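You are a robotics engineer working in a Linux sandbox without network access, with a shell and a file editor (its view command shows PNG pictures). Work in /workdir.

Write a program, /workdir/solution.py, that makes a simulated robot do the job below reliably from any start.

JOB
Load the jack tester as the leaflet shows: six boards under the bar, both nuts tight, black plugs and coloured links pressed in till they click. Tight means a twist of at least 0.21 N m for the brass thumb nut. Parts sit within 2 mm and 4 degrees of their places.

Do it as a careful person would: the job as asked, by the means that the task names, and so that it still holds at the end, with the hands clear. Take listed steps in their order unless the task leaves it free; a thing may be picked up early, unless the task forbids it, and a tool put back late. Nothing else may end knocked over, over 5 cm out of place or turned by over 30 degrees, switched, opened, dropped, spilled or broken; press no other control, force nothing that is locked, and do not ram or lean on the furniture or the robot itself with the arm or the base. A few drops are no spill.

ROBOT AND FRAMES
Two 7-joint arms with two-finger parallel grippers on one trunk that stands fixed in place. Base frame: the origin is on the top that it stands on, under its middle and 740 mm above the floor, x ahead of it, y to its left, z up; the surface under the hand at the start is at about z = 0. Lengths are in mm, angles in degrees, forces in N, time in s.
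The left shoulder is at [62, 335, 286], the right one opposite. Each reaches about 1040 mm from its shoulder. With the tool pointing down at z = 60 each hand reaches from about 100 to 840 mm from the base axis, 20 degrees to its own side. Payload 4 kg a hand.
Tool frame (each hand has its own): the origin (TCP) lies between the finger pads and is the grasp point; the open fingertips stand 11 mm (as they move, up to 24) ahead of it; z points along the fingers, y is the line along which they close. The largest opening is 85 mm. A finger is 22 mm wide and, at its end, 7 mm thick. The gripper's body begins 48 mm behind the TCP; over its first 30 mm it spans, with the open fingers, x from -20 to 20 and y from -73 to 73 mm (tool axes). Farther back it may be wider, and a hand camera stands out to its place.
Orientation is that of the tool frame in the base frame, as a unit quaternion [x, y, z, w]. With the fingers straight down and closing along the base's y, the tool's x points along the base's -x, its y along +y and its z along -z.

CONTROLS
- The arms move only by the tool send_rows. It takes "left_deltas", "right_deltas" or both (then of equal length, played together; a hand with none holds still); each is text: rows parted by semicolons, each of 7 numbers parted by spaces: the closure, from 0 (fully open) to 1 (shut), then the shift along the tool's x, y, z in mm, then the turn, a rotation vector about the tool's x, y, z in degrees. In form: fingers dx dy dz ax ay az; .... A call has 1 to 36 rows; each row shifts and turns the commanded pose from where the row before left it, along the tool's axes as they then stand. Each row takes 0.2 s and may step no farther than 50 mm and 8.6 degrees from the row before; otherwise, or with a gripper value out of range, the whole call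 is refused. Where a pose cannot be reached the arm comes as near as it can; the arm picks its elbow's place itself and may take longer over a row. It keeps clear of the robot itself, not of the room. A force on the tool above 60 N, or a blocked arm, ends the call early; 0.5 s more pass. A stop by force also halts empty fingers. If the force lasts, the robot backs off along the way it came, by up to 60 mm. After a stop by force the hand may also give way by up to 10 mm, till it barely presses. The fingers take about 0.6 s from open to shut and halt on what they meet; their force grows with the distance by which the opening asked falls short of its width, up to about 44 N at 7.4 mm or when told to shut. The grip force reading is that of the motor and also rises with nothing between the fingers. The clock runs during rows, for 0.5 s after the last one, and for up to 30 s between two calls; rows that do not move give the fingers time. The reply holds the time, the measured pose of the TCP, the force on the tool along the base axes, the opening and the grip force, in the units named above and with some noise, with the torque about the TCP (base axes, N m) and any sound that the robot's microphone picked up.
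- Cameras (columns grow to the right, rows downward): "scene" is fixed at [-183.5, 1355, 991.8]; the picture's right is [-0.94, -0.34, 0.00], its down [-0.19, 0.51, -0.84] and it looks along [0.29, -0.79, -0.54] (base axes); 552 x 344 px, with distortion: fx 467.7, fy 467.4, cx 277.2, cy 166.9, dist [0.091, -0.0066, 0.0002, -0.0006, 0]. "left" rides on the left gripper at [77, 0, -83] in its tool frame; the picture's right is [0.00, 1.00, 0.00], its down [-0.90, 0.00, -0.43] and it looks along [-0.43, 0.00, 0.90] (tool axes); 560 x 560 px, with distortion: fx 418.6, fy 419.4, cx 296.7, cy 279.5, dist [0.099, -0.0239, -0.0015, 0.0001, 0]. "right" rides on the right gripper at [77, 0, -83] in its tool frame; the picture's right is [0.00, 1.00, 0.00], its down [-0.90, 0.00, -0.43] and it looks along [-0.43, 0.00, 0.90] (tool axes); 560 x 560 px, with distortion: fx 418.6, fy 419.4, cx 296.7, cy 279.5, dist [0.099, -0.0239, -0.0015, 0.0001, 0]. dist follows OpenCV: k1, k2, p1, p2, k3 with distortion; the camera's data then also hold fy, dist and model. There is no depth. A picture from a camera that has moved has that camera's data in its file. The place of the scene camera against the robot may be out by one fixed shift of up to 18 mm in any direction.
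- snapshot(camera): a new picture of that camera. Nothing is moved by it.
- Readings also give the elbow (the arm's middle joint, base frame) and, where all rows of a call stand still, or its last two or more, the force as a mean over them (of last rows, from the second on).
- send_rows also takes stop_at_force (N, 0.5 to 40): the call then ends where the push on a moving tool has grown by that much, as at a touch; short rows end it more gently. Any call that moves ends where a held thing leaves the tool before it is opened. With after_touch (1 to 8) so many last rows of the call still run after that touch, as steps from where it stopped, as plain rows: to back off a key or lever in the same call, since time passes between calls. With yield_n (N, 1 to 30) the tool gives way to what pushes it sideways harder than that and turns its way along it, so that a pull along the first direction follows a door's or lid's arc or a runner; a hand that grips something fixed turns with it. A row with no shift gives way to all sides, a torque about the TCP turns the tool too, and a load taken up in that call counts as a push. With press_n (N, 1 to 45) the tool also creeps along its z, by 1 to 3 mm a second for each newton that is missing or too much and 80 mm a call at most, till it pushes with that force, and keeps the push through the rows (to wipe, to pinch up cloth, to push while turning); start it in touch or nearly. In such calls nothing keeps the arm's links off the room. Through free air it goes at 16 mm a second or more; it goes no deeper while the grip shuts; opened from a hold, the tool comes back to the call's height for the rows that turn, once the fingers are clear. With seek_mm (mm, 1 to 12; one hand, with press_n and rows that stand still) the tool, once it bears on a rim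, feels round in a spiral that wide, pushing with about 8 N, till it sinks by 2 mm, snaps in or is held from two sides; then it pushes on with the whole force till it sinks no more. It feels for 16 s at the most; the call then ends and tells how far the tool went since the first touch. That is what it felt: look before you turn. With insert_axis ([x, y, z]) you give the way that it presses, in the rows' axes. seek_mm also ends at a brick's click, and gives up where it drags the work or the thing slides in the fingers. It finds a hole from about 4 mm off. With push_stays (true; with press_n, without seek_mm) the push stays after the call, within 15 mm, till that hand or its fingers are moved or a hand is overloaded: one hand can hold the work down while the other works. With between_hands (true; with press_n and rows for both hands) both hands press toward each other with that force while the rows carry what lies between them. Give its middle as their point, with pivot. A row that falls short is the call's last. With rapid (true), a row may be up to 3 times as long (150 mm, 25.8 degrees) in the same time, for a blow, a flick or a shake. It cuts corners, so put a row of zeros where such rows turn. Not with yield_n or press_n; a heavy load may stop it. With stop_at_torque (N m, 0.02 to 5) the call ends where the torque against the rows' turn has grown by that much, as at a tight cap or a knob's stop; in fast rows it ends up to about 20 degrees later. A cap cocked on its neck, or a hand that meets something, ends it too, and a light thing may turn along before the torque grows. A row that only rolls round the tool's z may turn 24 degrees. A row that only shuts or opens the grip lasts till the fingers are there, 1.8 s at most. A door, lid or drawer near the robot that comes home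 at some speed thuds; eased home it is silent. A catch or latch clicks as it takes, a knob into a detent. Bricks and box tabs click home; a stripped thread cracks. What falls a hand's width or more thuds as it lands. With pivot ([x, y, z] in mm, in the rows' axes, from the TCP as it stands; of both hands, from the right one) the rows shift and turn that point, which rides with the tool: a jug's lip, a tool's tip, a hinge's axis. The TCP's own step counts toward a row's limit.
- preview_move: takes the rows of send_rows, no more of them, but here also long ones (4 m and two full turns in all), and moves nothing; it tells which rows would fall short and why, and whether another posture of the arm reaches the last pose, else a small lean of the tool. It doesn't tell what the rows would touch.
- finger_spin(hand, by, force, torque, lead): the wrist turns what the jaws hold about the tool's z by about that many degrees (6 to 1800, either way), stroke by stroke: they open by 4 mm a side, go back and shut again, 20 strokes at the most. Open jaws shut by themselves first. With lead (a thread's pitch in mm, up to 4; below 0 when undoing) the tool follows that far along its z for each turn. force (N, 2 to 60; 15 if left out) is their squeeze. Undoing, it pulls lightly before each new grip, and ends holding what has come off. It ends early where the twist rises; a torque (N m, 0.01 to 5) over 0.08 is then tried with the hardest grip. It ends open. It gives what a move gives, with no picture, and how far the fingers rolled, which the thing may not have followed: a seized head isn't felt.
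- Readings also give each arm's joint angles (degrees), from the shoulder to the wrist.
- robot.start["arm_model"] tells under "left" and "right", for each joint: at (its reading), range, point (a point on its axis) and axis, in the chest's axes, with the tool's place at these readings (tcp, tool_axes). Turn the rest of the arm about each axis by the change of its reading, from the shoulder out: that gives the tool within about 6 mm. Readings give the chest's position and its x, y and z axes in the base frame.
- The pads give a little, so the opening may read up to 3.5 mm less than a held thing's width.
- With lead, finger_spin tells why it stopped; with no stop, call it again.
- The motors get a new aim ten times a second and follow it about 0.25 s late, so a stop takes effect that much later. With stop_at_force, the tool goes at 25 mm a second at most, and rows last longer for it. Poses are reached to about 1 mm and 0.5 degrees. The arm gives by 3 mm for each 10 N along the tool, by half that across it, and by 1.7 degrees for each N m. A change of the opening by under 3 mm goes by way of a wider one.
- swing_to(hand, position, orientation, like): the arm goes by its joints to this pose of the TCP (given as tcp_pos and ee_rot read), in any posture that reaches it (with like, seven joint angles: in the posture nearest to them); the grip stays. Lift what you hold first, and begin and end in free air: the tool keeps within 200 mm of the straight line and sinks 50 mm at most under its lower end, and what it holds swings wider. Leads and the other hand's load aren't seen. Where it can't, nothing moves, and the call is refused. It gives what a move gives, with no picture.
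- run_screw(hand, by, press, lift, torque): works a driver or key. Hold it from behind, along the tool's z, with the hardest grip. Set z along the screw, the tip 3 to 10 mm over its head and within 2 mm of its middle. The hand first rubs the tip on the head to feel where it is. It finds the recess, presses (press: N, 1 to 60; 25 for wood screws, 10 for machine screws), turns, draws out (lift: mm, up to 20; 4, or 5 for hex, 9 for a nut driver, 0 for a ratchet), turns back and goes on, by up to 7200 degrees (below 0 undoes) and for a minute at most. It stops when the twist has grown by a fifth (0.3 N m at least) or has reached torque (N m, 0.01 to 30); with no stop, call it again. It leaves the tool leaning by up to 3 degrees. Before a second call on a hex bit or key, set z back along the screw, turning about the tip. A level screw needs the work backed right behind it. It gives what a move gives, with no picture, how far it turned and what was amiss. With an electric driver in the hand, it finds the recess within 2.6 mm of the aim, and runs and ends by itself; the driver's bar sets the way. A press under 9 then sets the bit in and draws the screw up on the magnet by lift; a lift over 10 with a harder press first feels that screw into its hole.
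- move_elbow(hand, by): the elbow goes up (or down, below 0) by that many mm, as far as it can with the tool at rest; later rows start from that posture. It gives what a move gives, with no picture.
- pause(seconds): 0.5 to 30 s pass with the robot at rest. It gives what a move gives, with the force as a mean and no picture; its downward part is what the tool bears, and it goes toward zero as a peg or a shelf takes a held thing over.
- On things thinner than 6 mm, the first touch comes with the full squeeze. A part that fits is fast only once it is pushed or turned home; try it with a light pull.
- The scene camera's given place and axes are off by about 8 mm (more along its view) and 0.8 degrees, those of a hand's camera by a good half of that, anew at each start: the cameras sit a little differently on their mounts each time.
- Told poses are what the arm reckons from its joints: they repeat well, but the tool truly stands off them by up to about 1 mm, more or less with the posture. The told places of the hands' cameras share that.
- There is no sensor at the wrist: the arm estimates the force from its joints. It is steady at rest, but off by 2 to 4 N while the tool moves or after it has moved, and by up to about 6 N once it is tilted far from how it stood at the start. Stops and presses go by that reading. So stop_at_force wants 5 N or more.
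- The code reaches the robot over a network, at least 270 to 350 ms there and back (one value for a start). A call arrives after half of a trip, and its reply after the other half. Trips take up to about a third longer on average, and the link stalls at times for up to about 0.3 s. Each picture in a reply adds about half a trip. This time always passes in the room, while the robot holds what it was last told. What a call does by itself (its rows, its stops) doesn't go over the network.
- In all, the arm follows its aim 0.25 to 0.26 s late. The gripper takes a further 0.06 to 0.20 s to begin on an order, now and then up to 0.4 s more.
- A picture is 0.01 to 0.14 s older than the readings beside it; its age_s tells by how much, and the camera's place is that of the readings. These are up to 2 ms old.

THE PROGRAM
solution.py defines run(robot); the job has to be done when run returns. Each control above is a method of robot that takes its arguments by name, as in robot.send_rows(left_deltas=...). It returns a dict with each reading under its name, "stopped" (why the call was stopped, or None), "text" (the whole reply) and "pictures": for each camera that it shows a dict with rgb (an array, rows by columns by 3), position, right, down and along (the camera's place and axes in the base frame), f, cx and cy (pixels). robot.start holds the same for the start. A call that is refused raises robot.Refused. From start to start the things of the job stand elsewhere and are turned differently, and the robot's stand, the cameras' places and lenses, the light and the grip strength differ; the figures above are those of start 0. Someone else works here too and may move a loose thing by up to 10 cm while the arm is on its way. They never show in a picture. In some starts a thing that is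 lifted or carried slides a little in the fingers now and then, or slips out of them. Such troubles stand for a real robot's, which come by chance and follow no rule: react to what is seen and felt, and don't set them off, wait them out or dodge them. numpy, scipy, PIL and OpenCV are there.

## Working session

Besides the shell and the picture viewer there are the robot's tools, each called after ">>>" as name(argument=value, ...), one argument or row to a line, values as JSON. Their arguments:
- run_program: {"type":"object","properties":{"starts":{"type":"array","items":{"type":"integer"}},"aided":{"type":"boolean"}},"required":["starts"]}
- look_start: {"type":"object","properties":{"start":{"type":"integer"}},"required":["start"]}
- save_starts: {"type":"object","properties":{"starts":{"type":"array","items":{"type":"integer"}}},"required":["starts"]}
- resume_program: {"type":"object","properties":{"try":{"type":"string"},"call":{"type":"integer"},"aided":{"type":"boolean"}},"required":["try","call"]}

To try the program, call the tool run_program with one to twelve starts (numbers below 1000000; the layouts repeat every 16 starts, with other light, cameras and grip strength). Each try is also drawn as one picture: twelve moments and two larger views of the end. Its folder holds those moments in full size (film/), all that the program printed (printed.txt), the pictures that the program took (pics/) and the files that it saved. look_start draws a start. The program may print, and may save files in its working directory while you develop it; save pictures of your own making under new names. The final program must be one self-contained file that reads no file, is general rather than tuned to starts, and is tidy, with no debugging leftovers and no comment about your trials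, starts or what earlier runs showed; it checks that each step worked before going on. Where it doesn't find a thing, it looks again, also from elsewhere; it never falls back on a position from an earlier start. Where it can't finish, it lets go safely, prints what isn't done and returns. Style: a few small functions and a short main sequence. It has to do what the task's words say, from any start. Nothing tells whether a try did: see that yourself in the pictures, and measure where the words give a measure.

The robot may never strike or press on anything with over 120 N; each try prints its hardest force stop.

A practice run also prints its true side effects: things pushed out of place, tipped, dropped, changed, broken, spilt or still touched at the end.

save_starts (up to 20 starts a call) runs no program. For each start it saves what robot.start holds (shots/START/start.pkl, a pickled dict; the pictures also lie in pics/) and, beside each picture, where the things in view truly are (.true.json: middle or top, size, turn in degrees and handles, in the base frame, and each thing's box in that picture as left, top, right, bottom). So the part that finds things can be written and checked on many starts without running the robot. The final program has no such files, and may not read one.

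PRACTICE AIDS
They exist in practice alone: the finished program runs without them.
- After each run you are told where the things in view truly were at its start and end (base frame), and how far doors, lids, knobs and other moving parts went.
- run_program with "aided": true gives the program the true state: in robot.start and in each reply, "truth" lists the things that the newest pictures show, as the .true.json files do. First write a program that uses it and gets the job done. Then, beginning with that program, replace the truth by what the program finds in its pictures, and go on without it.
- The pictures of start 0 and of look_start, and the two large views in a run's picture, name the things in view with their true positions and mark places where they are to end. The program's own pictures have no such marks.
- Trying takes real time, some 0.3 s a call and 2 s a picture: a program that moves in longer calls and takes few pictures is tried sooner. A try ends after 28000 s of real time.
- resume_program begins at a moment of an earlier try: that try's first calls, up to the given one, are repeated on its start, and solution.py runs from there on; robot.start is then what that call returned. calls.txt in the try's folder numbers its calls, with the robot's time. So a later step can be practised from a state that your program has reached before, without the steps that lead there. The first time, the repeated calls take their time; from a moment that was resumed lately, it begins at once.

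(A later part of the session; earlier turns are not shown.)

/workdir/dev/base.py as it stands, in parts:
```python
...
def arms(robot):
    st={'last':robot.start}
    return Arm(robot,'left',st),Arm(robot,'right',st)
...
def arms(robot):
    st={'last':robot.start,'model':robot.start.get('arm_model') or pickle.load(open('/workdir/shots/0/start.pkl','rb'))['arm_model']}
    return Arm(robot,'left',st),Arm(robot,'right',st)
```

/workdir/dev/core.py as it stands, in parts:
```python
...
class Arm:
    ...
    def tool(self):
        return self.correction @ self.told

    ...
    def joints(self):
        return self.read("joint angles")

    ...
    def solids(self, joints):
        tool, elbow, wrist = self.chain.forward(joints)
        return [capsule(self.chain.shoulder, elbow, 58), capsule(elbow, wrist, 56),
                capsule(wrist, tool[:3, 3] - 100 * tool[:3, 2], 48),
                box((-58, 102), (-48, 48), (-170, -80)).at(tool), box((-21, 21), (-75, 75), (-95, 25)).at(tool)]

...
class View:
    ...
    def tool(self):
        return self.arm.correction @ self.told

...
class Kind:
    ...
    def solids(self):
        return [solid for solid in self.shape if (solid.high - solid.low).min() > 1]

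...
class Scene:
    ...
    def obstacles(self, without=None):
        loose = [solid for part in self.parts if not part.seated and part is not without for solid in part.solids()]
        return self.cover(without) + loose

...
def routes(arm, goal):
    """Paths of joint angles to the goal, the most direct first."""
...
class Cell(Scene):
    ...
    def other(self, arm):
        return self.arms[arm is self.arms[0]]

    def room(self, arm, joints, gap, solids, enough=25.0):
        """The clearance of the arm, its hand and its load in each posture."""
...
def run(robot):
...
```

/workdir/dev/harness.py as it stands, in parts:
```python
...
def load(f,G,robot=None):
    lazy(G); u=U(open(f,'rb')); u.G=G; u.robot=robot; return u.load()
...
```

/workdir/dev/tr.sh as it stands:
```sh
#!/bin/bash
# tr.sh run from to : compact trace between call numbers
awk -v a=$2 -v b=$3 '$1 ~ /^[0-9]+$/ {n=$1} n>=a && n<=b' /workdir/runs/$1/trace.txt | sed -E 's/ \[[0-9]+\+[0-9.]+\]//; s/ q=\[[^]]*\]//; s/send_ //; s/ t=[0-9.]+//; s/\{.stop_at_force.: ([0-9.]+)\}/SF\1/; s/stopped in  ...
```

>>> run_program(
  starts=[0,2,4,5,6,7,8,10,11,12,13,14],
  aided=true,
)

```text
start 0: the program ran to its end; ended at 2395 s after 936 calls; force stops 0; side effects: none; picture: runs/010_start0/film.png
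truly, at the start (base frame, mm): jack board middle [370.0, 186.0, 15.0], turned -15.0 degrees; jack board middle [272.0, 264.0, 15.0], turned -79.0 degrees; jack board middle [217.0, 321.0, 14.0], turned -106.0 degrees; jack board middle [409.0, 327.0, 13.0], turned -152.0 degrees; jack board middle [280.0, 386.0, 9.0], turned 135.0 degrees; clamp bar middle [486.0, -59.0, 8.0], turned -87.0 degrees; brass thumb nut middle [487.0, -295.0, 8.0], turned 119.0 degrees; black test plug middle [445.0, -303.0, 6.0], turned 90.0 degrees; black test plug middle [480.0, -245.0, 7.0], turned -110.0 degrees; black test plug middle [218.0, -107.0, 7.0], turned 100.0 degrees; black test plug middle [413.0, -54.0, 7.0], turned 167.0 degrees; red link plug middle [179.0, -379.0, 20.0], turned 61.0 degrees; yellow link plug middle [116.0, -251.0, 20.0], turned -9.0 degrees; blue link plug middle [406.0, -141.0, 20.0], turned 110.0 degrees; black push rivet middle [370.0, -397.0, 12.0], turned -90.0 degrees; black push rivet middle [370.0, -439.0, 12.0], turned -90.0 degrees
truly, at the end (base frame, mm): jack board middle [289.0, 55.0, 45.0], turned -90.0 degrees; jack board middle [289.0, -65.0, 45.0], turned -90.0 degrees; jack board middle [289.0, -25.0, 45.0], turned -90.0 degrees; jack board middle [289.0, 15.0, 45.0], turned -90.0 degrees; jack board middle [289.0, 95.0, 45.0], turned -89.0 degrees; jack board middle [289.0, -105.0, 45.0], turned -89.0 degrees; clamp bar middle [296.0, -6.0, 50.0], turned -90.0 degrees; brass thumb nut middle [297.0, 137.0, 62.0], turned 139.0 degrees; brass thumb nut middle [297.0, -147.0, 62.0], turned -162.0 degrees; black test plug middle [297.0, -65.0, 63.0], turned 118.0 degrees; black test plug middle [297.0, 15.0, 63.0], turned -62.0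 degrees; black test plug middle [297.0, 55.0, 62.0], turned -130.0 degrees; black test plug middle [297.0, 95.0, 62.0], turned -124.0 degrees; black test plug middle [297.0, -25.0, 62.0], turned 53.0 degrees; black test plug middle [297.0, -105.0, 63.0], turned -85.0 degrees; red link plug middle [360.0, 85.0, 44.0], turned -90.0 degrees
Not done: ['blue link']
real 2157 s, cpu 61 s

start 2: the program ran to its end; ended at 3166 s after 1270 calls; force stops 0; side effects: none; picture: runs/010_start2/film.png
truly, at the start (base frame, mm): jack board middle [300.0, 306.0, 15.0], turned 147.0 degrees; jack board middle [482.0, 316.0, 9.0], turned -180.0 degrees; jack board middle [483.0, 468.0, 9.0], turned 70.0 degrees; jack board middle [435.0, 382.0, 13.0], turned -26.0 degrees; jack board middle [383.0, 508.0, 9.0], turned -171.0 degrees; clamp bar middle [455.0, 95.0, 21.0], turned -90.0 degrees; brass thumb nut middle [409.0, -22.0, 8.0], turned -48.0 degrees; brass thumb nut middle [408.0, 105.0, 8.0], turned 117.0 degrees; black test plug middle [436.0, -241.0, 6.0], turned -135.0 degrees; black test plug middle [135.0, -78.0, 7.0], turned -61.0 degrees; black test plug middle [446.0, -100.0, 7.0], turned 38.0 degrees; black test plug middle [532.0, -175.0, 7.0], turned -155.0 degrees; black test plug middle [118.0, 5.0, 7.0], turned 67.0 degrees; black test plug middle [278.0, -249.0, 6.0], turned -91.0 degrees; red link plug middle [408.0, -74.0, 7.0], turned 0.0 degrees; yellow link plug middle [461.0, -295.0, 20.0], turned 140.0 degrees
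truly, at the end (base frame, mm): jack board middle [289.0, 35.0, 45.0], turned -90.0 degrees; jack board middle [289.0, 195.0, 45.0], turned -89.0 degrees; jack board middle [289.0, 155.0, 45.0], turned -90.0 degrees; jack board middle [289.0, 75.0, 45.0], turned -90.0 degrees; jack board middle [289.0, 115.0, 45.0], turned -90.0 degrees; clamp bar middle [297.0, 95.0, 50.0], turned -90.0 degrees; brass thumb nut middle [297.0, -47.0, 62.0], turned -92.0 degrees; brass thumb nut middle [297.0, 237.0, 62.0], turned 103.0 degrees; black test plug middle [297.0, 75.0, 63.0], turned -113.0 degrees; black test plug middle [297.0, 115.0, 62.0], turned -56.0 degrees; black test plug middle [297.0, 155.0, 63.0], turned 85.0 degrees; black test plug middle [297.0, 35.0, 63.0], turned -77.0 degrees; black test plug middle [297.0, 195.0, 63.0], turned 109.0 degrees; red link plug middle [408.0, -74.0, 7.0], turned 0.0 degrees; yellow link plug middle [360.0, 95.0, 44.0], turned -90.0 degrees; blue link plug middle [360.0, 5.0, 44.0], turned -90.0 degrees
CUT OFF by the harness
real 3300 s, cpu 153 s

start 4: the program crashed; ended at 170 s after 66 calls; force stops 0; side effects: none; picture: runs/010_start4/film.png
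truly, at the start (base frame, mm): jack board middle [126.0, 191.0, 9.0], turned 23.0 degrees; jack board middle [252.0, 307.0, 9.0], turned -180.0 degrees; jack board middle [284.0, 149.0, 15.0], turned 176.0 degrees; jack board middle [192.0, -4.0, 9.0], turned 115.0 degrees; jack board middle [422.0, 46.0, 12.0], turned 159.0 degrees; jack board middle [480.0, 110.0, 9.0], turned 171.0 degrees; clamp bar middle [483.0, -160.0, 12.0], turned 88.0 degrees; brass thumb nut middle [192.0, -359.0, 8.0], turned -131.0 degrees; brass thumb nut middle [443.0, -381.0, 8.0], turned -133.0 degrees; black test plug middle [209.0, -88.0, 7.0], turned -103.0 degrees; black test plug middle [177.0, -445.0, 7.0], turned 85.0 degrees; black test plug middle [296.0, -286.0, 14.0], turned -31.0 degrees; black test plug middle [442.0, -302.0, 6.0], turned -168.0 degrees; black test plug middle [130.0, -134.0, 7.0], turned -10.0 degrees; black test plug middle [544.0, -359.0, 7.0], turned -130.0 degrees; yellow link plug middle [409.0, -481.0, 15.0], turned 49.0 degrees
truly, at the end (base frame, mm): jack board middle [126.0, 191.0, 9.0], turned 23.0 degrees; jack board middle [289.0, -5.0, 45.0], turned -90.0 degrees; jack board middle [284.0, 149.0, 15.0], turned 176.0 degrees; jack board middle [192.0, -4.0, 9.0], turned 115.0 degrees; jack board middle [422.0, 46.0, 12.0], turned 159.0 degrees; jack board middle [480.0, 110.0, 9.0], turned 171.0 degrees; clamp bar middle [483.0, -160.0, 12.0], turned 88.0 degrees; brass thumb nut middle [192.0, -359.0, 8.0], turned -131.0 degrees; brass thumb nut middle [443.0, -381.0, 8.0], turned -133.0 degrees; black test plug middle [209.0, -88.0, 7.0], turned -103.0 degrees; black test plug middle [177.0, -445.0, 7.0], turned 85.0 degrees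; black test plug middle [296.0, -286.0, 14.0], turned -31.0 degrees; black test plug middle [442.0, -302.0, 6.0], turned -168.0 degrees; black test plug middle [130.0, -134.0, 7.0], turned -10.0 degrees; black test plug middle [544.0, -359.0, 7.0], turned -130.0 degrees; red link plug middle [166.0, -302.0, 20.0], turned 122.0 degrees
Traceback (most recent call last):
  File "solution.py", line 1725, in run
    def run(robot): _h.main(globals(), _run, robot)
                    ~~~~~~~^^^^^^^^^^^^^^^^^^^^^^^^
  File "/workdir/dev/harness.py", line 88, in main
    try: run(r)
         ~~~^^^
  File "solution.py", line 1707, in run
    fill(cell, seat)
    ~~~~^^^^^^^^^^^^
  File "/workdir/dev/harness.py", line 81, in g
    res=f(*a,**k)
  File "solution.py", line 1681, in fill
    part = choose(cell, seat)
  File "solution.py", line 1658, in choose
    survey(cell, [], slant)
    ~~~~~~^^^^^^^^^^^^^^^^^
  File "/workdir/dev/harness.py", line 81, in g
    res=f(*a,**k)
  File "solution.py", line 1221, in survey
    cell.fit_leaflets(views)
    ~~~~~~~~~~~~~~~~~^^^^^^^
  File "solution.py", line 951, in fit_leaflets
    pose = fit([sheet], poses[scores.argmax()], views, self.standing, (30, 30, 0.01, 0.01, 0.01, 5), reach=8)
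                              ^^^^^^^^^^^^^
AttributeError: 'int' object has no attribute 'argmax'

start 5: the program ran to its end; ended at 3373 s after 1360 calls; force stops 0; side effects: none; picture: runs/010_start5/film.png
truly, at the start (base frame, mm): jack board middle [380.0, 382.0, 9.0], turned 58.0 degrees; jack board middle [313.0, 182.0, 14.0], turned 9.0 degrees; jack board middle [364.0, 252.0, 15.0], turned -56.0 degrees; jack board middle [169.0, 397.0, 9.0], turned 2.0 degrees; jack board middle [476.0, 258.0, 9.0], turned 117.0 degrees; jack board middle [61.0, 182.0, 9.0], turned -141.0 degrees; clamp bar middle [455.0, -5.0, 21.0], turned -90.0 degrees; brass thumb nut middle [411.0, 53.0, 8.0], turned 94.0 degrees; brass thumb nut middle [435.0, -299.0, 8.0], turned -115.0 degrees; black test plug middle [161.0, -164.0, 7.0], turned 113.0 degrees; black test plug middle [491.0, -255.0, 7.0], turned 167.0 degrees; black test plug middle [125.0, -100.0, 7.0], turned 44.0 degrees; black test plug middle [225.0, -156.0, 7.0], turned 178.0 degrees; black test plug middle [72.0, -189.0, 7.0], turned -101.0 degrees; black test plug middle [330.0, -336.0, 7.0], turned 98.0 degrees; red link plug middle [198.0, -81.0, 20.0], turned 98.0 degrees
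truly, at the end (base frame, mm): jack board middle [289.0, -25.0, 45.0], turned -90.0 degrees; jack board middle [289.0, 55.0, 45.0], turned -89.0 degrees; jack board middle [289.0, 15.0, 45.0], turned -90.0 degrees; jack board middle [289.0, 95.0, 45.0], turned -91.0 degrees; clamp bar middle [297.0, -4.0, 50.0], turned -90.0 degrees; brass thumb nut middle [297.0, 137.0, 62.0], turned 53.0 degrees; red link plug middle [155.0, 75.0, 7.0], turned 60.0 degrees; steel axle middle [260.0, -523.0, 22.0], turned -90.0 degrees; steel axle middle [260.0, -481.0, 22.0], turned -90.0 degrees; red crank handle middle [315.0, -523.0, 24.0], turned -90.0 degrees; steel axle middle [260.0, -439.0, 22.0], turned -90.0 degrees; lot ticket middle [278.0, 802.0, 49.0], turned -90.0 degrees; brass spacer middle [315.0, -481.0, 16.0], turned -90.0 degrees; steel axle middle [260.0, -397.0, 22.0], turned -90.0 degrees; brass spacer middle [315.0, -439.0, 16.0], turned -90.0 degrees; black push rivet middle [370.0, -523.0, 12.0], turned -90.0 degrees
Not done: ['nut', 'blue link', 'red link']
real 2681 s, cpu 82 s

start 6: the program ran to its end; ended at 3256 s after 1217 calls; force stops 0; side effects: test plug2 is still touched; picture: runs/010_start6/film.png
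truly, at the start (base frame, mm): jack board middle [386.0, 369.0, 9.0], turned -6.0 degrees; jack board middle [295.0, 356.0, 9.0], turned 29.0 degrees; jack board middle [86.0, 205.0, 9.0], turned 25.0 degrees; jack board middle [480.0, 223.0, 9.0], turned 153.0 degrees; jack board middle [473.0, 294.0, 9.0], turned 141.0 degrees; clamp bar middle [455.0, -5.0, 21.0], turned -90.0 degrees; brass thumb nut middle [205.0, -119.0, 8.0], turned -37.0 degrees; brass thumb nut middle [175.0, -316.0, 8.0], turned 176.0 degrees; black test plug middle [186.0, -399.0, 7.0], turned 96.0 degrees; black test plug middle [238.0, -190.0, 7.0], turned 91.0 degrees; black test plug middle [160.0, 68.0, 7.0], turned -111.0 degrees; black test plug middle [156.0, -269.0, 7.0], turned -110.0 degrees; black test plug middle [362.0, -336.0, 7.0], turned 96.0 degrees; black test plug middle [399.0, -134.0, 7.0], turned 167.0 degrees; red link plug middle [441.0, -246.0, 7.0], turned -150.0 degrees; yellow link plug middle [502.0, -20.0, 20.0], turned 35.0 degrees
truly, at the end (base frame, mm): jack board middle [289.0, 15.0, 45.0], turned -89.0 degrees; jack board middle [289.0, -105.0, 45.0], turned -90.0 degrees; jack board middle [289.0, -25.0, 45.0], turned -90.0 degrees; jack board middle [289.0, -65.0, 45.0], turned -91.0 degrees; jack board middle [289.0, 95.0, 45.0], turned -90.0 degrees; jack board middle [289.0, 55.0, 45.0], turned -90.0 degrees; clamp bar middle [297.0, -5.0, 50.0], turned -90.0 degrees; brass thumb nut middle [297.0, 137.0, 62.0], turned -41.0 degrees; brass thumb nut middle [298.0, 139.0, 77.0], turned 35.0 degrees; black test plug middle [297.0, 95.0, 63.0], turned -124.0 degrees; black test plug middle [238.0, -190.0, 7.0], turned 91.0 degrees; black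 test plug middle [297.0, 16.0, 100.0], turned 110.0 degrees; black test plug middle [156.0, -269.0, 7.0], turned -110.0 degrees; yellow link plug middle [502.0, -20.0, 20.0], turned 35.0 degrees; leaflet middle [629.0, -5.0, 133.0], turned -90.0 degrees
CUT OFF by the harness
real 3312 s, cpu 373 s

start 7: the program ran to its end; ended at 2791 s after 1103 calls; force stops 0; side effects: none; picture: runs/010_start7/film.png
truly, at the start (base frame, mm): jack board middle [376.0, 328.0, 13.0], turned -174.0 degrees; jack board middle [137.0, 103.0, 9.0], turned 173.0 degrees; jack board middle [152.0, 257.0, 9.0], turned 75.0 degrees; jack board middle [478.0, 269.0, 9.0], turned -160.0 degrees; jack board middle [408.0, 146.0, 9.0], turned -171.0 degrees; jack board middle [272.0, 203.0, 15.0], turned -143.0 degrees; clamp bar middle [455.0, -5.0, 21.0], turned -90.0 degrees; brass thumb nut middle [210.0, -202.0, 11.0], turned 175.0 degrees; black test plug middle [496.0, -71.0, 7.0], turned 148.0 degrees; black test plug middle [131.0, -99.0, 7.0], turned -97.0 degrees; black test plug middle [500.0, -298.0, 7.0], turned -50.0 degrees; black test plug middle [383.0, -185.0, 7.0], turned -117.0 degrees; black test plug middle [161.0, 30.0, 7.0], turned -109.0 degrees; yellow link plug middle [491.0, -206.0, 20.0], turned -59.0 degrees; blue link plug middle [404.0, -341.0, 16.0], turned 59.0 degrees; black push rivet middle [370.0, -397.0, 12.0], turned -90.0 degrees
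truly, at the end (base frame, mm): jack board middle [289.0, 16.0, 45.0], turned -90.0 degrees; jack board middle [289.0, -65.0, 45.0], turned -90.0 degrees; jack board middle [289.0, -24.0, 45.0], turned -90.0 degrees; jack board middle [289.0, 95.0, 45.0], turned -90.0 degrees; jack board middle [289.0, 55.0, 45.0], turned -90.0 degrees; jack board middle [272.0, 203.0, 15.0], turned -143.0 degrees; clamp bar middle [297.0, -4.0, 50.0], turned -90.0 degrees; brass thumb nut middle [297.0, 137.0, 62.0], turned -106.0 degrees; black test plug middle [297.0, 16.0, 63.0], turned -128.0 degrees; black test plug middle [297.0, 55.0, 62.0], turned -82.0 degrees; black test plug middle [297.0, 95.0, 62.0], turned -147.0 degrees; black test plug middle [297.0, -24.0, 62.0], turned -105.0 degrees; red link plug middle [360.0, 85.0, 44.0], turned -90.0 degrees; yellow link plug middle [360.0, -4.0, 44.0], turned -90.0 degrees; steel axle middle [260.0, -523.0, 22.0], turned -90.0 degrees; steel axle middle [260.0, -481.0, 22.0], turned -90.0 degrees
Not done: ['board', 'plug', 'blue link']
real 2663 s, cpu 263 s

start 8: the program ran to its end; ended at 3788 s after 1469 calls; force stops 0; side effects: none; picture: runs/010_start8/film.png
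truly, at the start (base frame, mm): jack board middle [211.0, -21.0, 9.0], turned 61.0 degrees; jack board middle [327.0, 144.0, 15.0], turned 179.0 degrees; jack board middle [53.0, 172.0, 9.0], turned 63.0 degrees; jack board middle [475.0, 151.0, 9.0], turned 24.0 degrees; clamp bar middle [455.0, -105.0, 21.0], turned -90.0 degrees; brass thumb nut middle [434.0, -411.0, 8.0], turned 61.0 degrees; brass thumb nut middle [202.0, -407.0, 8.0], turned 165.0 degrees; black test plug middle [215.0, -183.0, 7.0], turned -88.0 degrees; black test plug middle [161.0, -356.0, 7.0], turned -117.0 degrees; black test plug middle [517.0, -391.0, 7.0], turned 3.0 degrees; black test plug middle [277.0, -290.0, 6.0], turned 103.0 degrees; black test plug middle [348.0, -440.0, 7.0], turned 69.0 degrees; black test plug middle [279.0, -457.0, 7.0], turned -107.0 degrees; red link plug middle [444.0, -307.0, 7.0], turned -42.0 degrees; yellow link plug middle [210.0, -489.0, 20.0], turned 34.0 degrees; blue link plug middle [499.0, -177.0, 20.0], turned 122.0 degrees
truly, at the end (base frame, mm): jack board middle [289.0, -45.0, 45.0], turned -90.0 degrees; jack board middle [289.0, -5.0, 45.0], turned -90.0 degrees; jack board middle [289.0, -165.0, 45.0], turned -90.0 degrees; jack board middle [289.0, -85.0, 45.0], turned -90.0 degrees; jack board middle [289.0, -125.0, 45.0], turned -90.0 degrees; clamp bar middle [297.0, -104.0, 50.0], turned -90.0 degrees; brass thumb nut middle [297.0, 37.0, 62.0], turned 134.0 degrees; black test plug middle [297.0, -45.0, 63.0], turned -73.0 degrees; black test plug middle [135.0, -447.0, 7.0], turned 138.0 degrees; black test plug middle [297.0, -5.0, 63.0], turned -124.0 degrees; black test plug middle [348.0, -440.0, 7.0], turned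 69.0 degrees; red link plug middle [339.0, 31.0, 43.0], turned -33.0 degrees; yellow link plug middle [360.0, -105.0, 44.0], turned 90.0 degrees; steel axle middle [260.0, -581.0, 22.0], turned -90.0 degrees; red crank handle middle [315.0, -623.0, 24.0], turned -90.0 degrees; brass spacer middle [315.0, -581.0, 16.0], turned -90.0 degrees
Not done: ['plug', 'plug', 'plug', 'plug', 'red link']
real 2963 s, cpu 98 s

start 10: the program ran to its end; ended at 348 s after 147 calls; force stops 0; side effects: none; picture: runs/010_start10/film.png
truly, at the start (base frame, mm): jack board middle [412.0, 406.0, 9.0], turned -52.0 degrees; jack board middle [228.0, 347.0, 9.0], turned -102.0 degrees; jack board middle [187.0, 23.0, 9.0], turned 130.0 degrees; jack board middle [68.0, 85.0, 9.0], turned -139.0 degrees; jack board middle [511.0, 234.0, 9.0], turned -81.0 degrees; jack board middle [168.0, 108.0, 9.0], turned -19.0 degrees; clamp bar middle [455.0, -5.0, 21.0], turned -90.0 degrees; brass thumb nut middle [434.0, -357.0, 8.0], turned 34.0 degrees; brass thumb nut middle [295.0, -238.0, 25.0], turned -82.0 degrees; black test plug middle [255.0, -348.0, 6.0], turned -179.0 degrees; black test plug middle [186.0, -79.0, 7.0], turned -75.0 degrees; black test plug middle [354.0, -362.0, 6.0], turned 95.0 degrees; black test plug middle [185.0, -138.0, 7.0], turned 98.0 degrees; black test plug middle [348.0, -186.0, 18.0], turned 137.0 degrees; black test plug middle [217.0, -282.0, 24.0], turned 175.0 degrees; red link plug middle [163.0, -291.0, 20.0], turned -48.0 degrees
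truly, at the end (base frame, mm): jack board middle [289.0, 15.0, 45.0], turned -90.0 degrees; jack board middle [228.0, 347.0, 9.0], turned -102.0 degrees; jack board middle [289.0, 55.0, 45.0], turned -90.0 degrees; jack board middle [68.0, 85.0, 9.0], turned -139.0 degrees; jack board middle [289.0, -25.0, 45.0], turned -89.0 degrees; jack board middle [289.0, 95.0, 45.0], turned -90.0 degrees; clamp bar middle [455.0, -5.0, 21.0], turned -90.0 degrees; brass thumb nut middle [434.0, -357.0, 8.0], turned 34.0 degrees; brass thumb nut middle [295.0, -238.0, 25.0], turned -82.0 degrees; black test plug middle [255.0, -348.0, 6.0], turned -179.0 degrees; black test plug middle [186.0, -79.0, 7.0], turned -75.0 degrees; black test plug middle [354.0, -362.0, 6.0], turned 95.0 degrees; black test plug middle [185.0, -138.0, 7.0], turned 98.0 degrees; black test plug middle [348.0, -186.0, 18.0], turned 137.0 degrees; black test plug middle [217.0, -282.0, 24.0], turned 175.0 degrees; red link plug middle [163.0, -291.0, 20.0], turned -48.0 degrees
Not done: ['board', 'board', 'bar', 'nut', 'nut', 'plug', 'plug', 'plug', 'plug', 'plug', 'plug', 'blue link', 'yellow link', 'red link']
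real 380 s, cpu 32 s

start 11: the program ran to its end; ended at 665 s after 285 calls; force stops 0; side effects: none; picture: runs/010_start11/film.png
truly, at the start (base frame, mm): jack board middle [401.0, 620.0, 14.0], turned -72.0 degrees; jack board middle [329.0, 486.0, 14.0], turned -92.0 degrees; jack board middle [325.0, 697.0, 9.0], turned 152.0 degrees; jack board middle [182.0, 363.0, 9.0], turned 140.0 degrees; jack board middle [90.0, 646.0, 9.0], turned -130.0 degrees; jack board middle [111.0, 488.0, 9.0], turned -101.0 degrees; clamp bar middle [485.0, 133.0, 7.0], turned -89.0 degrees; brass thumb nut middle [442.0, -60.0, 8.0], turned -80.0 degrees; brass thumb nut middle [175.0, -16.0, 8.0], turned -135.0 degrees; black test plug middle [225.0, 189.0, 7.0], turned -159.0 degrees; black test plug middle [260.0, -3.0, 25.0], turned 80.0 degrees; black test plug middle [278.0, 115.0, 7.0], turned 112.0 degrees; black test plug middle [442.0, 126.0, 6.0], turned 51.0 degrees; black test plug middle [414.0, 258.0, 8.0], turned 56.0 degrees; red link plug middle [194.0, 61.0, 7.0], turned 108.0 degrees; yellow link plug middle [155.0, 191.0, 20.0], turned -140.0 degrees
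truly, at the end (base frame, mm): jack board middle [289.0, 395.0, 45.0], turned -90.0 degrees; jack board middle [289.0, 275.0, 45.0], turned -90.0 degrees; jack board middle [289.0, 355.0, 45.0], turned -90.0 degrees; jack board middle [289.0, 315.0, 45.0], turned -91.0 degrees; jack board middle [289.0, 195.0, 45.0], turned -90.0 degrees; jack board middle [289.0, 235.0, 45.0], turned -90.0 degrees; clamp bar middle [485.0, 133.0, 7.0], turned -89.0 degrees; brass thumb nut middle [442.0, -60.0, 8.0], turned -80.0 degrees; brass thumb nut middle [175.0, -16.0, 8.0], turned -135.0 degrees; black test plug middle [225.0, 189.0, 7.0], turned -159.0 degrees; black test plug middle [260.0, -3.0, 25.0], turned 80.0 degrees; black test plug middle [278.0, 115.0, 7.0], turned 112.0 degrees; black test plug middle [442.0, 126.0, 6.0], turned 51.0 degrees; black test plug middle [414.0, 258.0, 8.0], turned 56.0 degrees; red link plug middle [194.0, 61.0, 7.0], turned 108.0 degrees; yellow link plug middle [155.0, 191.0, 20.0], turned -140.0 degrees
Not done: ['bar', 'nut', 'nut', 'plug', 'plug', 'plug', 'plug', 'plug', 'plug', 'blue link', 'yellow link', 'red link']
real 691 s, cpu 37 s

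start 12: the program ran to its end; ended at 2282 s after 927 calls; force stops 0; side effects: none; picture: runs/010_start12/film.png
truly, at the start (base frame, mm): jack board middle [225.0, 93.0, 15.0], turned 105.0 degrees; jack board middle [108.0, 193.0, 9.0], turned -8.0 degrees; jack board middle [122.0, 58.0, 9.0], turned 33.0 degrees; jack board middle [25.0, -142.0, 9.0], turned -145.0 degrees; jack board middle [134.0, -56.0, 9.0], turned 33.0 degrees; jack board middle [439.0, 66.0, 9.0], turned -152.0 degrees; clamp bar middle [405.0, -155.0, 21.0], turned -90.0 degrees; brass thumb nut middle [149.0, -375.0, 8.0], turned -106.0 degrees; brass thumb nut middle [447.0, -114.0, 8.0], turned 13.0 degrees; black test plug middle [402.0, -404.0, 7.0], turned 137.0 degrees; black test plug middle [143.0, -142.0, 7.0], turned 139.0 degrees; black test plug middle [437.0, -474.0, 7.0], turned -6.0 degrees; black test plug middle [443.0, -155.0, 7.0], turned -170.0 degrees; black test plug middle [-21.0, -316.0, 7.0], turned -148.0 degrees; red link plug middle [415.0, -351.0, 20.0], turned -53.0 degrees; yellow link plug middle [164.0, -189.0, 20.0], turned -170.0 degrees
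truly, at the end (base frame, mm): jack board middle [239.0, -135.0, 45.0], turned -90.0 degrees; jack board middle [239.0, -255.0, 45.0], turned -90.0 degrees; jack board middle [239.0, -95.0, 45.0], turned -89.0 degrees; jack board middle [239.0, -215.0, 45.0], turned -90.0 degrees; jack board middle [239.0, -175.0, 45.0], turned -90.0 degrees; jack board middle [239.0, -55.0, 45.0], turned -90.0 degrees; clamp bar middle [247.0, -155.0, 50.0], turned -90.0 degrees; brass thumb nut middle [71.0, -485.0, 14.0], turned 47.0 degrees; brass thumb nut middle [247.0, -13.0, 62.0], turned -4.0 degrees; black test plug middle [247.0, -175.0, 64.0], turned -79.0 degrees; black test plug middle [247.0, -135.0, 62.0], turned -83.0 degrees; black test plug middle [247.0, -95.0, 63.0], turned -131.0 degrees; black test plug middle [247.0, -215.0, 63.0], turned -128.0 degrees; black test plug middle [-21.0, -316.0, 7.0], turned -148.0 degrees; black test plug middle [247.0, -55.0, 62.0], turned -149.0 degrees; red link plug middle [310.0, -64.0, 44.0], turned -90.0 degrees
Not done: ['nut', 'plug']
real 2052 s, cpu 74 s

start 13: the program crashed; ended at 46 s after 23 calls; force stops 0; side effects: none; picture: runs/010_start13/film.png
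truly, at the start (base frame, mm): jack board middle [361.0, 681.0, 15.0], turned -113.0 degrees; jack board middle [222.0, 547.0, 9.0], turned 179.0 degrees; jack board middle [325.0, 815.0, 9.0], turned -117.0 degrees; jack board middle [262.0, 724.0, 14.0], turned 50.0 degrees; jack board middle [416.0, 786.0, 9.0], turned -34.0 degrees; clamp bar middle [455.0, 395.0, 21.0], turned -90.0 degrees; brass thumb nut middle [280.0, 215.0, 14.0], turned -180.0 degrees; brass thumb nut middle [191.0, 120.0, 8.0], turned -56.0 degrees; black test plug middle [509.0, 72.0, 7.0], turned 75.0 degrees; black test plug middle [373.0, 213.0, 14.0], turned 69.0 degrees; black test plug middle [111.0, 166.0, 7.0], turned -44.0 degrees; black test plug middle [616.0, 194.0, 7.0], turned -167.0 degrees; black test plug middle [230.0, 18.0, 18.0], turned 25.0 degrees; black test plug middle [565.0, 128.0, 7.0], turned -18.0 degrees; red link plug middle [362.0, 50.0, 20.0], turned -116.0 degrees; yellow link plug middle [404.0, 254.0, 20.0], turned -116.0 degrees
truly, at the end (base frame, mm): jack board middle [222.0, 547.0, 9.0], turned 179.0 degrees; clamp bar middle [455.0, 395.0, 21.0], turned -90.0 degrees; black test plug middle [373.0, 213.0, 14.0], turned 69.0 degrees; black test plug middle [616.0, 194.0, 7.0], turned -167.0 degrees; leaflet middle [598.0, 477.0, 133.0], turned -88.0 degrees
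Traceback (most recent call last):
  File "solution.py", line 1725, in run
    def run(robot): _h.main(globals(), _run, robot)
                    ~~~~~~~^^^^^^^^^^^^^^^^^^^^^^^^
  File "/workdir/dev/harness.py", line 88, in main
    try: run(r)
         ~~~^^^
  File "solution.py", line 1702, in run
    survey(cell, learn_station(cell))
                 ~~~~~~~~~~~~~^^^^^^
  File "solution.py", line 1205, in learn_station
    raise Setback(f"the {arm.side} camera could not be calibrated")
<run_path>.Setback: the left camera could not be calibrated

start 14: the program ran to its end; ended at 3795 s after 1563 calls; force stops 0; side effects: none; picture: runs/010_start14/film.png
truly, at the start (base frame, mm): jack board middle [172.0, 901.0, 9.0], turned 77.0 degrees; jack board middle [127.0, 660.0, 9.0], turned -70.0 degrees; jack board middle [438.0, 887.0, 9.0], turned -175.0 degrees; jack board middle [141.0, 725.0, 9.0], turned 116.0 degrees; jack board middle [464.0, 734.0, 9.0], turned -1.0 degrees; jack board middle [295.0, 750.0, 15.0], turned -14.0 degrees; clamp bar middle [455.0, 495.0, 21.0], turned -90.0 degrees; brass thumb nut middle [209.0, 219.0, 11.0], turned -16.0 degrees; brass thumb nut middle [267.0, 159.0, 8.0], turned -113.0 degrees; black test plug middle [165.0, 559.0, 7.0], turned 84.0 degrees; black test plug middle [462.0, 251.0, 7.0], turned -62.0 degrees; black test plug middle [443.0, 122.0, 7.0], turned -63.0 degrees; black test plug middle [320.0, 197.0, 25.0], turned -100.0 degrees; red link plug middle [105.0, 439.0, 20.0], turned -158.0 degrees; yellow link plug middle [128.0, 251.0, 20.0], turned -103.0 degrees; blue link plug middle [404.0, 488.0, 20.0], turned 63.0 degrees
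truly, at the end (base frame, mm): jack board middle [289.0, 435.0, 45.0], turned -90.0 degrees; jack board middle [289.0, 395.0, 45.0], turned -90.0 degrees; jack board middle [289.0, 475.0, 45.0], turned -90.0 degrees; jack board middle [289.0, 555.0, 45.0], turned -90.0 degrees; jack board middle [289.0, 595.0, 45.0], turned -90.0 degrees; jack board middle [289.0, 515.0, 45.0], turned -90.0 degrees; clamp bar middle [297.0, 495.0, 50.0], turned -90.0 degrees; brass thumb nut middle [297.0, 353.0, 62.0], turned 42.0 degrees; brass thumb nut middle [297.0, 637.0, 62.0], turned -23.0 degrees; black test plug middle [165.0, 559.0, 7.0], turned 84.0 degrees; black test plug middle [297.0, 555.0, 62.0], turned -148.0 degrees; black test plug middle [382.0, 318.0, 7.0], turned 97.0 degrees; black test plug middle [297.0, 396.0, 62.0], turned -123.0 degrees; black test plug middle [319.0, 197.0, 25.0], turned -100.0 degrees; red link plug middle [105.0, 439.0, 20.0], turned -158.0 degrees; yellow link plug middle [493.0, 255.0, 20.0], turned -180.0 degrees
CUT OFF by the harness
real 3301 s, cpu 232 s
```

```bash
cd /workdir/runs; cat > ../dev/pr.sh <<'E'
#!/bin/bash
# pr.sh NNN : setbacks per run with call numbers
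for d in $(ls -d /workdir/runs/$1_start* | sort -V); do echo -n "${d##*start}: "; awk '$1 ~ /^[0-9]+$/ {n=$1} /# PRINT/ && !/Not done/ {sub(/.*PRINT /,""); gsub(/the /,""); if(!($0 in c)) o[++k]=$0; c[$0]++; if(c[$0]<=4) l[$0]=l[$0] " " n} END {for(i=1;i<=k;i++) printf "%s x%d (%s ); ", substr(o[i],1,44), c[o[i]], l[o[i]]; print ""}' $d/trace.txt; done
E
chmod +x ../dev/pr.sh; ../dev/pr.sh 010
```

```text
0: blue link did not go in x1 ( 700 ); no blue link is where one was expected x3 ( 714 744 774 ); no free way for left arm x2 ( 733 763 ); red link did not go in x1 ( 887 ); 
2: fingers did not get board x1 ( 123 ); no board is where one was expected x1 ( 131 ); no free way for right arm x6 ( 249 265 285 304 ); nut did not come tight x1 ( 448 ); nut slipped out of fingers x1 ( 458 ); no nut is where one was expected x1 ( 469 ); no loose nut is in sight x3 ( 518 568 616 ); no plug is where one was expected x4 ( 773 1135 1146 1170 ); plug did not go in x3 ( 934 1026 1122 ); 
4: no free way for left arm x36 ( 62 65 65 65 ); 
5: no free way for left arm x7 ( 331 334 334 334 ); blue link did not go in x1 ( 692 ); no blue link is where one was expected x1 ( 709 ); fingers did not get yellow link x1 ( 966 ); red link did not go in x1 ( 1069 ); no red link is where one was expected x1 ( 1083 ); no free way for right arm x1 ( 1111 ); 
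6: no free way for right arm x1 ( 138 ); no loose board is in sight x3 ( 214 265 316 ); no board is where one was expected x1 ( 358 ); nut did not come tight x2 ( 462 575 ); nut slipped out of fingers x1 ( 477 ); no nut is where one was expected x4 ( 489 584 592 697 ); no loose nut is in sight x5 ( 640 748 796 844 ); no plug is where one was expected x3 ( 934 965 1019 ); plug slipped out of fingers x1 ( 1007 ); 
7: no free way for left arm x6 ( 127 1030 1030 1030 ); no free way for right arm x2 ( 140 632 ); no loose board is in sight x6 ( 256 305 353 401 ); right arm met something on its way x1 ( 754 ); fingers did not get plug x2 ( 927 945 ); there is no room to grip plug x4 ( 931 949 953 957 ); blue link did not go in x1 ( 1027 ); 
8: fingers did not get board x1 ( 139 ); no board is where one was expected x1 ( 147 ); board did not go in x1 ( 229 ); bar did not go in x1 ( 363 ); no free way for left arm x17 ( 605 626 648 678 ); no plug is where one was expected x7 ( 661 735 787 816 ); yellow link did not go in x1 ( 1103 ); red link did not go in x4 ( 1227 1301 1371 1435 ); no free way for right arm x2 ( 1463 1466 ); 
10: no free way for right arm x18 ( 142 142 142 142 ); 
11: no free way for right arm x7 ( 162 281 281 281 ); board did not go in x1 ( 245 ); 
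12: board did not go in x1 ( 149 ); no free way for left arm x10 ( 202 345 371 400 ); no nut is where one was expected x3 ( 358 385 413 ); no plug is where one was expected x1 ( 599 ); yellow link did not go in x1 ( 777 ); 
13: 
14: board slipped out of fingers x2 ( 141 273 ); no board is where one was expected x2 ( 257 284 ); board did not go in x1 ( 347 ); nut did not come tight x1 ( 553 ); nut slipped out of fingers x1 ( 568 ); no nut is where one was expected x1 ( 579 ); no loose nut is in sight x3 ( 627 676 724 ); plug slipped out of fingers x14 ( 736 758 781 817 ); no plug is where one was expected x14 ( 747 769 792 828 ); plug does not come free x5 ( 805 931 945 1128 ); blue link did not go in x2 ( 1269 1348 ); no blue link is where one was expected x1 ( 1283 ); no free way for right arm x1 ( 1419 ); yellow link did not go in x2 ( 1481 1544 ); 
```

```bash
cd /workdir/dev; cat >> data.py <<'E'
import harness,os,re
def state(run,n,name):
    """latest state of that name at or before call n"""
    fs=glob.glob(f'/workdir/runs/{run}/states/*_{name}.pkl'); num=lambda f:int(os.path.basename(f).split('_')[0])
    return harness.load(max((f for f in fs if num(f)<=n),key=num),vars(core))
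def states(batch,name):
    for f in sorted(glob.glob(f'/workdir/runs/{batch}*/states/*_{name}.pkl'),key=lambda f:[int(x) for x in re.findall(r'\d+',f)]):
        b,s,n=re.findall(r'\d+',f)[:3]
        if os.path.basename(f)==f'{n}_{name}.pkl': yield f'{s}:{n}',harness.load(f,vars(core))
def raw(run,n,size=None):
    while not os.path.exists(f'/workdir/runs/{run}/raw/{n}.npy'): n-=1
    im=np.load(f'/workdir/runs/{run}/raw/{n}.npy')[:,:,::-1].copy()
    if size: im=cv2.resize(im,(size,size),interpolation=cv2.INTER_AREA)
    cv2.putText(im,f'{run[9:]}:{n}',(3,14),0,0.5,(0,255,255),1); return im
E
grep -h "measure_load" ../runs/010_start{0,14}/trace.txt | sed 's/.*-> //' | tr -s ' ' | awk 'NR<=22 || (NR>36 && NR<66)' ; ./tr.sh 010_start14 135 143 200; ./tr.sh 010_start2 436 449 230
```

```text
board lean0 nv2 s0.52 [ 0.5 0.2 -0.7 -0. 0.5 0.7]
board lean1 nv2 s0.47 [ 0.4 -0.1 1. -0.1 -0.4 0.2]
board lean0 nv2 s0.51 [ 0.3 0.2 -0.7 0.1 -1. 0.2]
board lean15 nv2 s0.68 [ 0.7 -0.3 0.2 0.1 -0.9 -0.1]
board lean0 nv2 s0.67 [ 0.2 0. 0.2 -0. -0.2 0.4]
board lean15 nv2 s0.51 [ 0.9 0.2 0.7 0.2 1.8 -4.8]
bar lean0 nv2 s0.32 [ 0.5 -0.1 0. -0.1 0.2 0.2]
bar lean1 nv2 s0.39 [-0.2 0.2 1.2 -0.1 -0.3 -0.2]
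bar lean0 nv2 s0.43 [-0.3 0. 0.5 -0.2 0.1 -0.1]
nut lean0 nv1 s0.93 [-0.8 0.4 1.5 0. -0.7 -0. ]
nut lean1 nv2 s0.91 [-0.6 0.3 1.9 0. 1.1 -0. ]
plug lean60 nv2 s0.49 [-0.5 -0.2 0.3 0. 0.2 0. ]
plug lean60 nv2 s0.56 [-0.8 -0.2 0.9 0. 0.5 0. ]
plug lean45 nv2 s0.61 [-1.3 -0. -0.6 0.1 -1.3 0.1]
plug lean60 nv2 s0.67 [-1. 0.4 0.3 0. 0.1 -0.1]
plug lean60 nv2 s0.58 [-0.2 0.2 0.4 -0. 2.2 -0. ]
plug lean60 nv2 s0.58 [-0.5 -0.1 0.8 0. 1.5 0. ]
blue link lean15 nv2 s0.36 [-1.2 0.3 0.2 0.1 3.4 0. ]
blue link lean11 nv2 s0.35 [ 0.1 0.3 -0.2 0.1 -0.4 -0. ]
blue link lean12 nv2 s0.35 [-0.3 0.2 0.1 0.1 -1.2 -0. ]
blue link lean13 nv2 s0.37 [-0.3 0.3 -0.1 0.1 -3. -0.1]
yellow link lean30 nv1 s0.74 [-0.5 -0.2 0.1 -0.1 1.4 -0. ]
board lean0 nv2 s0.56 [ 0.8 -0.1 0.2 -0.1 -0.3 1.3]
board lean0 nv2 s0.51 [-0.2 0. 0.3 -0.1 -0.1 -1. ]
board lean0 nv2 s0.48 [-0.2 -0.1 -0.1 -0.1 -0.1 -0.4]
board lean0 nv2 s0.50 [ 0.1 -0.3 0.2 -0.1 0.2 -0.1]
board lean0 nv2 s0.48 [ 0.4 -0.2 -0. -0.1 0.4 -0.3]
board lean0 nv2 s0.39 [-0.5 0.1 1.3 0. -0.3 -0.9]
board lean0 nv2 s0.37 [ 0.4 0.1 0.2 0. -0.5 0.1]
bar lean0 nv2 s0.68 [ 0.5 0.2 0.2 0. 0.1 -0. ]
nut lean0 nv2 s0.84 [ 1.1 -0. 0.8 0. 1. 0. ]
nut lean0 nv2 s0.79 [-0.3 -0.3 0.2 -0. 1.7 -0. ]
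plug lean60 nv2 s0.44 [-0.5 -0.1 -0. 0. 1.6 0. ]
plug lean60 nv2 s0.56 [-0. 0. 0.5 -0. 1.8 -0. ]
blue link lean0 nv2 s0.47 [ 0.7 -0.3 -2.7 -0. -4.1 -0.1]
blue link lean4 nv2 s0.50 [ 0.2 -0.3 -0.5 -0. -0.9 -0.1]
blue link lean5 nv2 s0.54 [-0. -0.2 0.1 0. -0. -0.1]
blue link lean5 nv2 s0.52 [-0.3 -0.2 0.3 0. 0.1 -0.1]
blue link lean45 nv2 s0.19 [ 0.7 0.1 1.8 0.1 -1.7 -0. ]
blue link lean45 nv2 s0.17 [ 0.3 0.2 1.4 0. -0.6 -0. ]
blue link lean45 nv2 s0.27 [ 1.4 0. 2.8 0.1 -0.3 -0. ]
blue link lean45 nv2 s0.23 [ 0.6 0.1 2. 0. -1.5 0. ]
blue link lean45 nv2 s0.57 [ 0.3 -0.1 -1.1 0.2 -0.4 -0.2]
blue link lean44 nv2 s0.54 [-0.2 -0. -0.2 0.1 -0.3 -0.1]
yellow link lean45 nv2 s0.64 [-1. -0. 1.9 0. -3.6 -0. ]
yellow link lean49 nv2 s0.26 [ 1.4 -0.1 -0.1 -0. -1. -0. ]
yellow link lean49 nv2 s0.56 [-0.2 -0. 0.7 0. -1.4 0. ]
yellow link lean50 nv2 s0.43 [ 3.3 0.1 0. -0.1 1.8 -0. ]
yellow link lean45 nv2 s0.92 [ 0.1 0. 0.6 -0.1 2.5 0. ]
yellow link lean43 nv2 s0.91 [-0.1 -0.2 0.1 -0. -0.1 -0. ]
yellow link lean43 nv2 s0.89 [ 0.2 0.1 -0.1 -0. 0.8 0. ]
135 l n=12 SF8 p=[134.3,662.9,35.4] F=[0.1,-1.1,-0.4] gap=20.8/0.0 
136 l n=1  p=[134.3,662.9,35.8] F=[-0.5,-0.9,0.2] gap=10.8/37.4 
137 l n=5 SF25 p=[134.4,662.3,47.5] F=[0.5,-0.6,-1.3] gap=10.8/38.1 
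138 l n=5  p=[134.1,662.6,92.4] F=[-1.1,-0.2,-0.9] gap=10.8/37.5 
139 r n=36  p=[242.0,-625.3,373.8] F=[0.0,0.4,-0.2] gap=85.2/0.1 
140 r n=7  p=[109.6,-601.1,291.1] F=[0.1,0.2,0.1] gap=85.2/0.0 
141 l n=13  p=[211.1,617.6,136.3] F=[0.2,-0.6,-1.2] gap=0.0/29.8 STOP7: the held thing left the tool
      # PRINT the board slipped out of the fingers
142 l n=1  p=[210.9,617.7,136.2] F=[0.0,-0.3,-1.2] gap=8.0/0.0 
143 l n=6  p=[210.1,617.7,206.5] F=[-0.7,-0.6,-1.3] gap=8.0/0.1 
436 l n=26  p=[108.2,600.2,294.9] F=[2.4,2.2,-1.2] gap=85.1/0.0 
437 finge r {'by': 1800,'force': 15,'torque': 0.32,'lead': 1.25} p=[296.8,-46.9,87.1] F=[-0.6,-0.6,-2.2] gap=41.6/0.2 fingers rolled: 1030.0 | strokes: 6
438 r n=3  p=[297.5,-46.1,87.5] F=[1.0,-3.1,-0.9] gap=28.0/23.9 
439 r n=3  p=[297.5,-46.1,87.5] F=[1.0,-3.3,1.5] gap=28.0/24.2 
440 r n=3  p=[297.5,-46.2,87.5] F=[1.9,-1.8,1.2] gap=28.0/24.2 
441 r n=3  p=[297.5,-46.2,87.5] F=[2.1,-2.8,1.1] gap=28.0/23.8 
442 r n=3  p=[297.5,-46.2,87.5] F=[1.8,-2.3,1.4] gap=28.0/23.9 
443 finge r {'by': 1800,'force': 15,'torque': 0.32,'lead': 1.25} p=[297.1,-46.7,84.8] F=[0.8,-0.6,-1.9] gap=41.6/0.0 fingers rolled: 910.0 | strokes: 6
444 r n=3  p=[296.9,-46.5,85.0] F=[1.5,0.6,-2.1] gap=27.5/23.3 
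445 finge r {'by': 1800,'force': 15,'torque': 0.32,'lead': 1.25} p=[297.0,-46.2,83.5] F=[-1.1,1.4,-1.4] gap=41.9/0.1 fingers rolled: 254.0 | strokes: 4 | stopped: it turns too hard,or the strokes slip,at about 0.29 N m
446 r n=1  p=[297.0,-46.2,83.5] F=[-1.1,1.0,-1.3] gap=48.8/0.1 
447 r n=6  p=[296.7,-46.4,154.4] F=[-1.4,0.6,-1.5] gap=48.8/0.0 
448 r n=1  p=[296.7,-46.3,154.3] F=[-1.3,0.3,-1.7] gap=84.8/0.0 
      # PRINT the nut did not come tight
      # fill === nut y=-142
449 r n=4  p=[292.7,-29.8,137.8] F=[-1.4,1.2,-1.6] gap=84.8/0.0 
```

```bash
cd /workdir/dev; cat > t_route.py <<'E'
from data import *
for run,n in (('010_start4',62),('010_start10',142),('010_start11',281),('010_start5',334),('010_start7',1030),('010_start12',345)):
    cell,seat=state(run,n,'fill')
    for a in cell.arms:
        o=cell.other(a)
        print(run,a.side,a.joints.round(),a.tool[:3,3].round(),'room other %.0f env %.0f'%(cell.room(a,a.joints[None],a.gap,o.solids(o.joints),99)[0],cell.room(a,a.joints[None],a.gap,cell.obstacles())[0]),end=' | ')
        goal=np.r_[a.parked[:6],np.clip(a.joints[6],-150,150)]
        print(*['%.0f/%.0f'%(cell.room(a,p[::2],a.gap,o.solids(o.joints)).min(),cell.room(a,p[::2],a.gap,cell.obstacles()).min()) for p in list(routes(a,goal))[::2]])
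print(cell.arms[0].chain.limits.tolist(),cell.arms[1].chain.limits.tolist(),cell.arms[0].chain.signs,cell.arms[0].parked)
E
python3 t_route.py; ./tr.sh 010_start7 752 754 420;  grep -h "finge .*stopped" ../runs/010*/trace.txt | sed 's/.*fingers rolled/rolled/' | sort | cut -c1-120 | sed 's/rolled: [0-9.]* | strokes: [0-9]* | //' | sort | uniq -c; for s in 0 2 4 5 6 7 8 10 11 12 14; do grep -m1 -o "gap=1[01]\.[0-9]/[0-9.]*" ../runs/010_start$s/trace.txt; done | tr '\n' ' '; grep -h -o "stopped[^|]*" ../runs/010*/trace.txt | sed -E 's/[0-9.]+/N/g; s/(left|right)/S/g' | sort | uniq -c | cut -c1-260
```

```text
010_start4 left [-73.  -3.   7. 112.   0.  71.  76.] [109. 601. 295.] room other 64 env 25 | 25/25 25/25 25/-1 25/25 25/25 25/25 25/25 25/25 25/25
010_start4 right [  78.   34.    3.   69.   31.   69. -120.] [348. 212. 301.] room other 64 env 25 | 25/25 25/25 25/-4 25/25 25/25 25/25 25/25 25/25 25/25
010_start10 left [ 52.  27.  -6. 105.   3.  48.  16.] [296. -23. 141.] room other 39 env 25 | 25/25 25/25 -64/9 25/25 24/25 -15/25 24/25 -7/25 -6/25
010_start10 right [ -64.  -35. -145.  100.   13.   67.   58.] [161.  29. 185.] room other 47 env -4 | -62/-4 -75/-51 -76/-62
010_start11 left [  32.   11.    3.  131.   -1.   39. -147.] [298. 195. 143.] room other 33 env 25 | 25/25 25/25 -18/3 25/25 25/25 25/25 25/25 25/25 25/25
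010_start11 right [ -48.  -33. -123.  115.    0.   25.  124.] [173. 123. 181.] room other 53 env 4 | -2/4 -0/-48 25/-78
010_start5 left [ 75.  39. -43.  90.  57.  85.  46.] [ 142. -146.  219.] room other 51 env 25 | -43/25 -43/25 -26/7 25/-35 25/-35 25/-35 25/-56 25/-54 23/-60
010_start5 right [ 12.  13. -30. 125.   9.  43. -25.] [ 296. -147.  161.] room other 60 env 25 | 25/25 25/25 -90/11 25/25 25/25 25/25 25/25 25/25 25/25
010_start7 left [  84.   60.  -25.   91.   75.   99. -122.] [ 263. -122.  139.] room other 57 env 25 | -13/23 10/25 -19/8 14/-8 10/-9 -6/-6 14/-42 4/-43 -7/-40
010_start7 right [ 22.  56.  -1.  62. -15. 102. -20.] [426. -95. 148.] room other 84 env 25 | 25/21 25/25 -9/13 25/25 21/25 25/25 25/14 25/23 25/25
010_start12 left [ 26.  29. -47. 110.  26.  51.  66.] [248. -10. 158.] room other 99 env 25 | 25/25 25/25 25/11 25/25 25/25 25/25 25/25 25/25 25/24
010_start12 right [-119.   -3.  -36.  111.   -2.   71.  120.] [ 109. -600.  294.] room other 99 env 25 | 25/25 25/25 20/25 25/25 25/25 25/22 25/25 25/25 25/25
[[-175.0, 175.0], [-126.0, 126.0], [-175.0, 175.0], [2.0, 145.0], [-175.0, 175.0], [-117.0, 117.0], [-175.0, 175.0]] [[-175.0, 175.0], [-126.0, 126.0], [-175.0, 175.0], [2.0, 145.0], [-175.0, 175.0], [-117.0, 117.0], [-175.0, 175.0]] [-1.  1.  1.  1.  1.  1.  1.] [-80.  -3.   0. 112.   0.  71.   0.]
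752 r n=21  p=[523.3,-299.9,85.3] F=[1.0,-0.4,-2.0] gap=84.8/0.0 
753 snaps r
      # review -> 
      # take plug[200,-299,7]t90s0.80
      # take_hold right w13 gap23 cost5.3 tilt30 skew[0. 0.] at[ 531.3 -300.9   27.8]
754 r n=18  p=[550.0,-298.0,89.4] F=[1.0,-0.6,0.0] gap=84.8/0.2 the right forearm leant on something,up to 41 N | hardest press of base,trunk or arm so far: 40 N | stops so far: 1 | STOP18: the arm was blocked (forearm on something outside)
      # PRINT the right arm met something on its way
      # fill === plug y=20
      1 stopped: it turns too hard,or the strokes slip,at about 0.29 N m
      2 stopped: the grip shut on nothing
     10 stopped: the twist at the wrist rose to the torque asked for
gap=11.2/43.5 gap=10.9/23.6 gap=10.9/23.8 gap=10.8/27.7 gap=10.9/26.8 gap=10.8/33.0 gap=10.8/37.6 gap=10.8/27.1 gap=10.9/28.3 gap=11.3/29.0 gap=10.8/37.8       1 stopped (S hand): the arm was blocked; the commanded pose is now the measured one
      1 stopped in row N (S hand): the arm was blocked (forearm on something outside); the commanded pose is now the measured one
      1 stopped in row N (S hand): the arm was blocked; the commanded pose is now the measured one
    236 stopped in row N (S hand): the force on the tool changed by as much as was asked; the commanded pose now lies on the row's line,as far along as the tool got
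     21 stopped in row N (S hand): the held thing S the tool; the commanded pose is now the measured one
      1 stopped: it turns too hard,or the strokes slip,at about N N m
      2 stopped: the grip shut on nothing
     10 stopped: the twist at the wrist rose to the torque asked for
```

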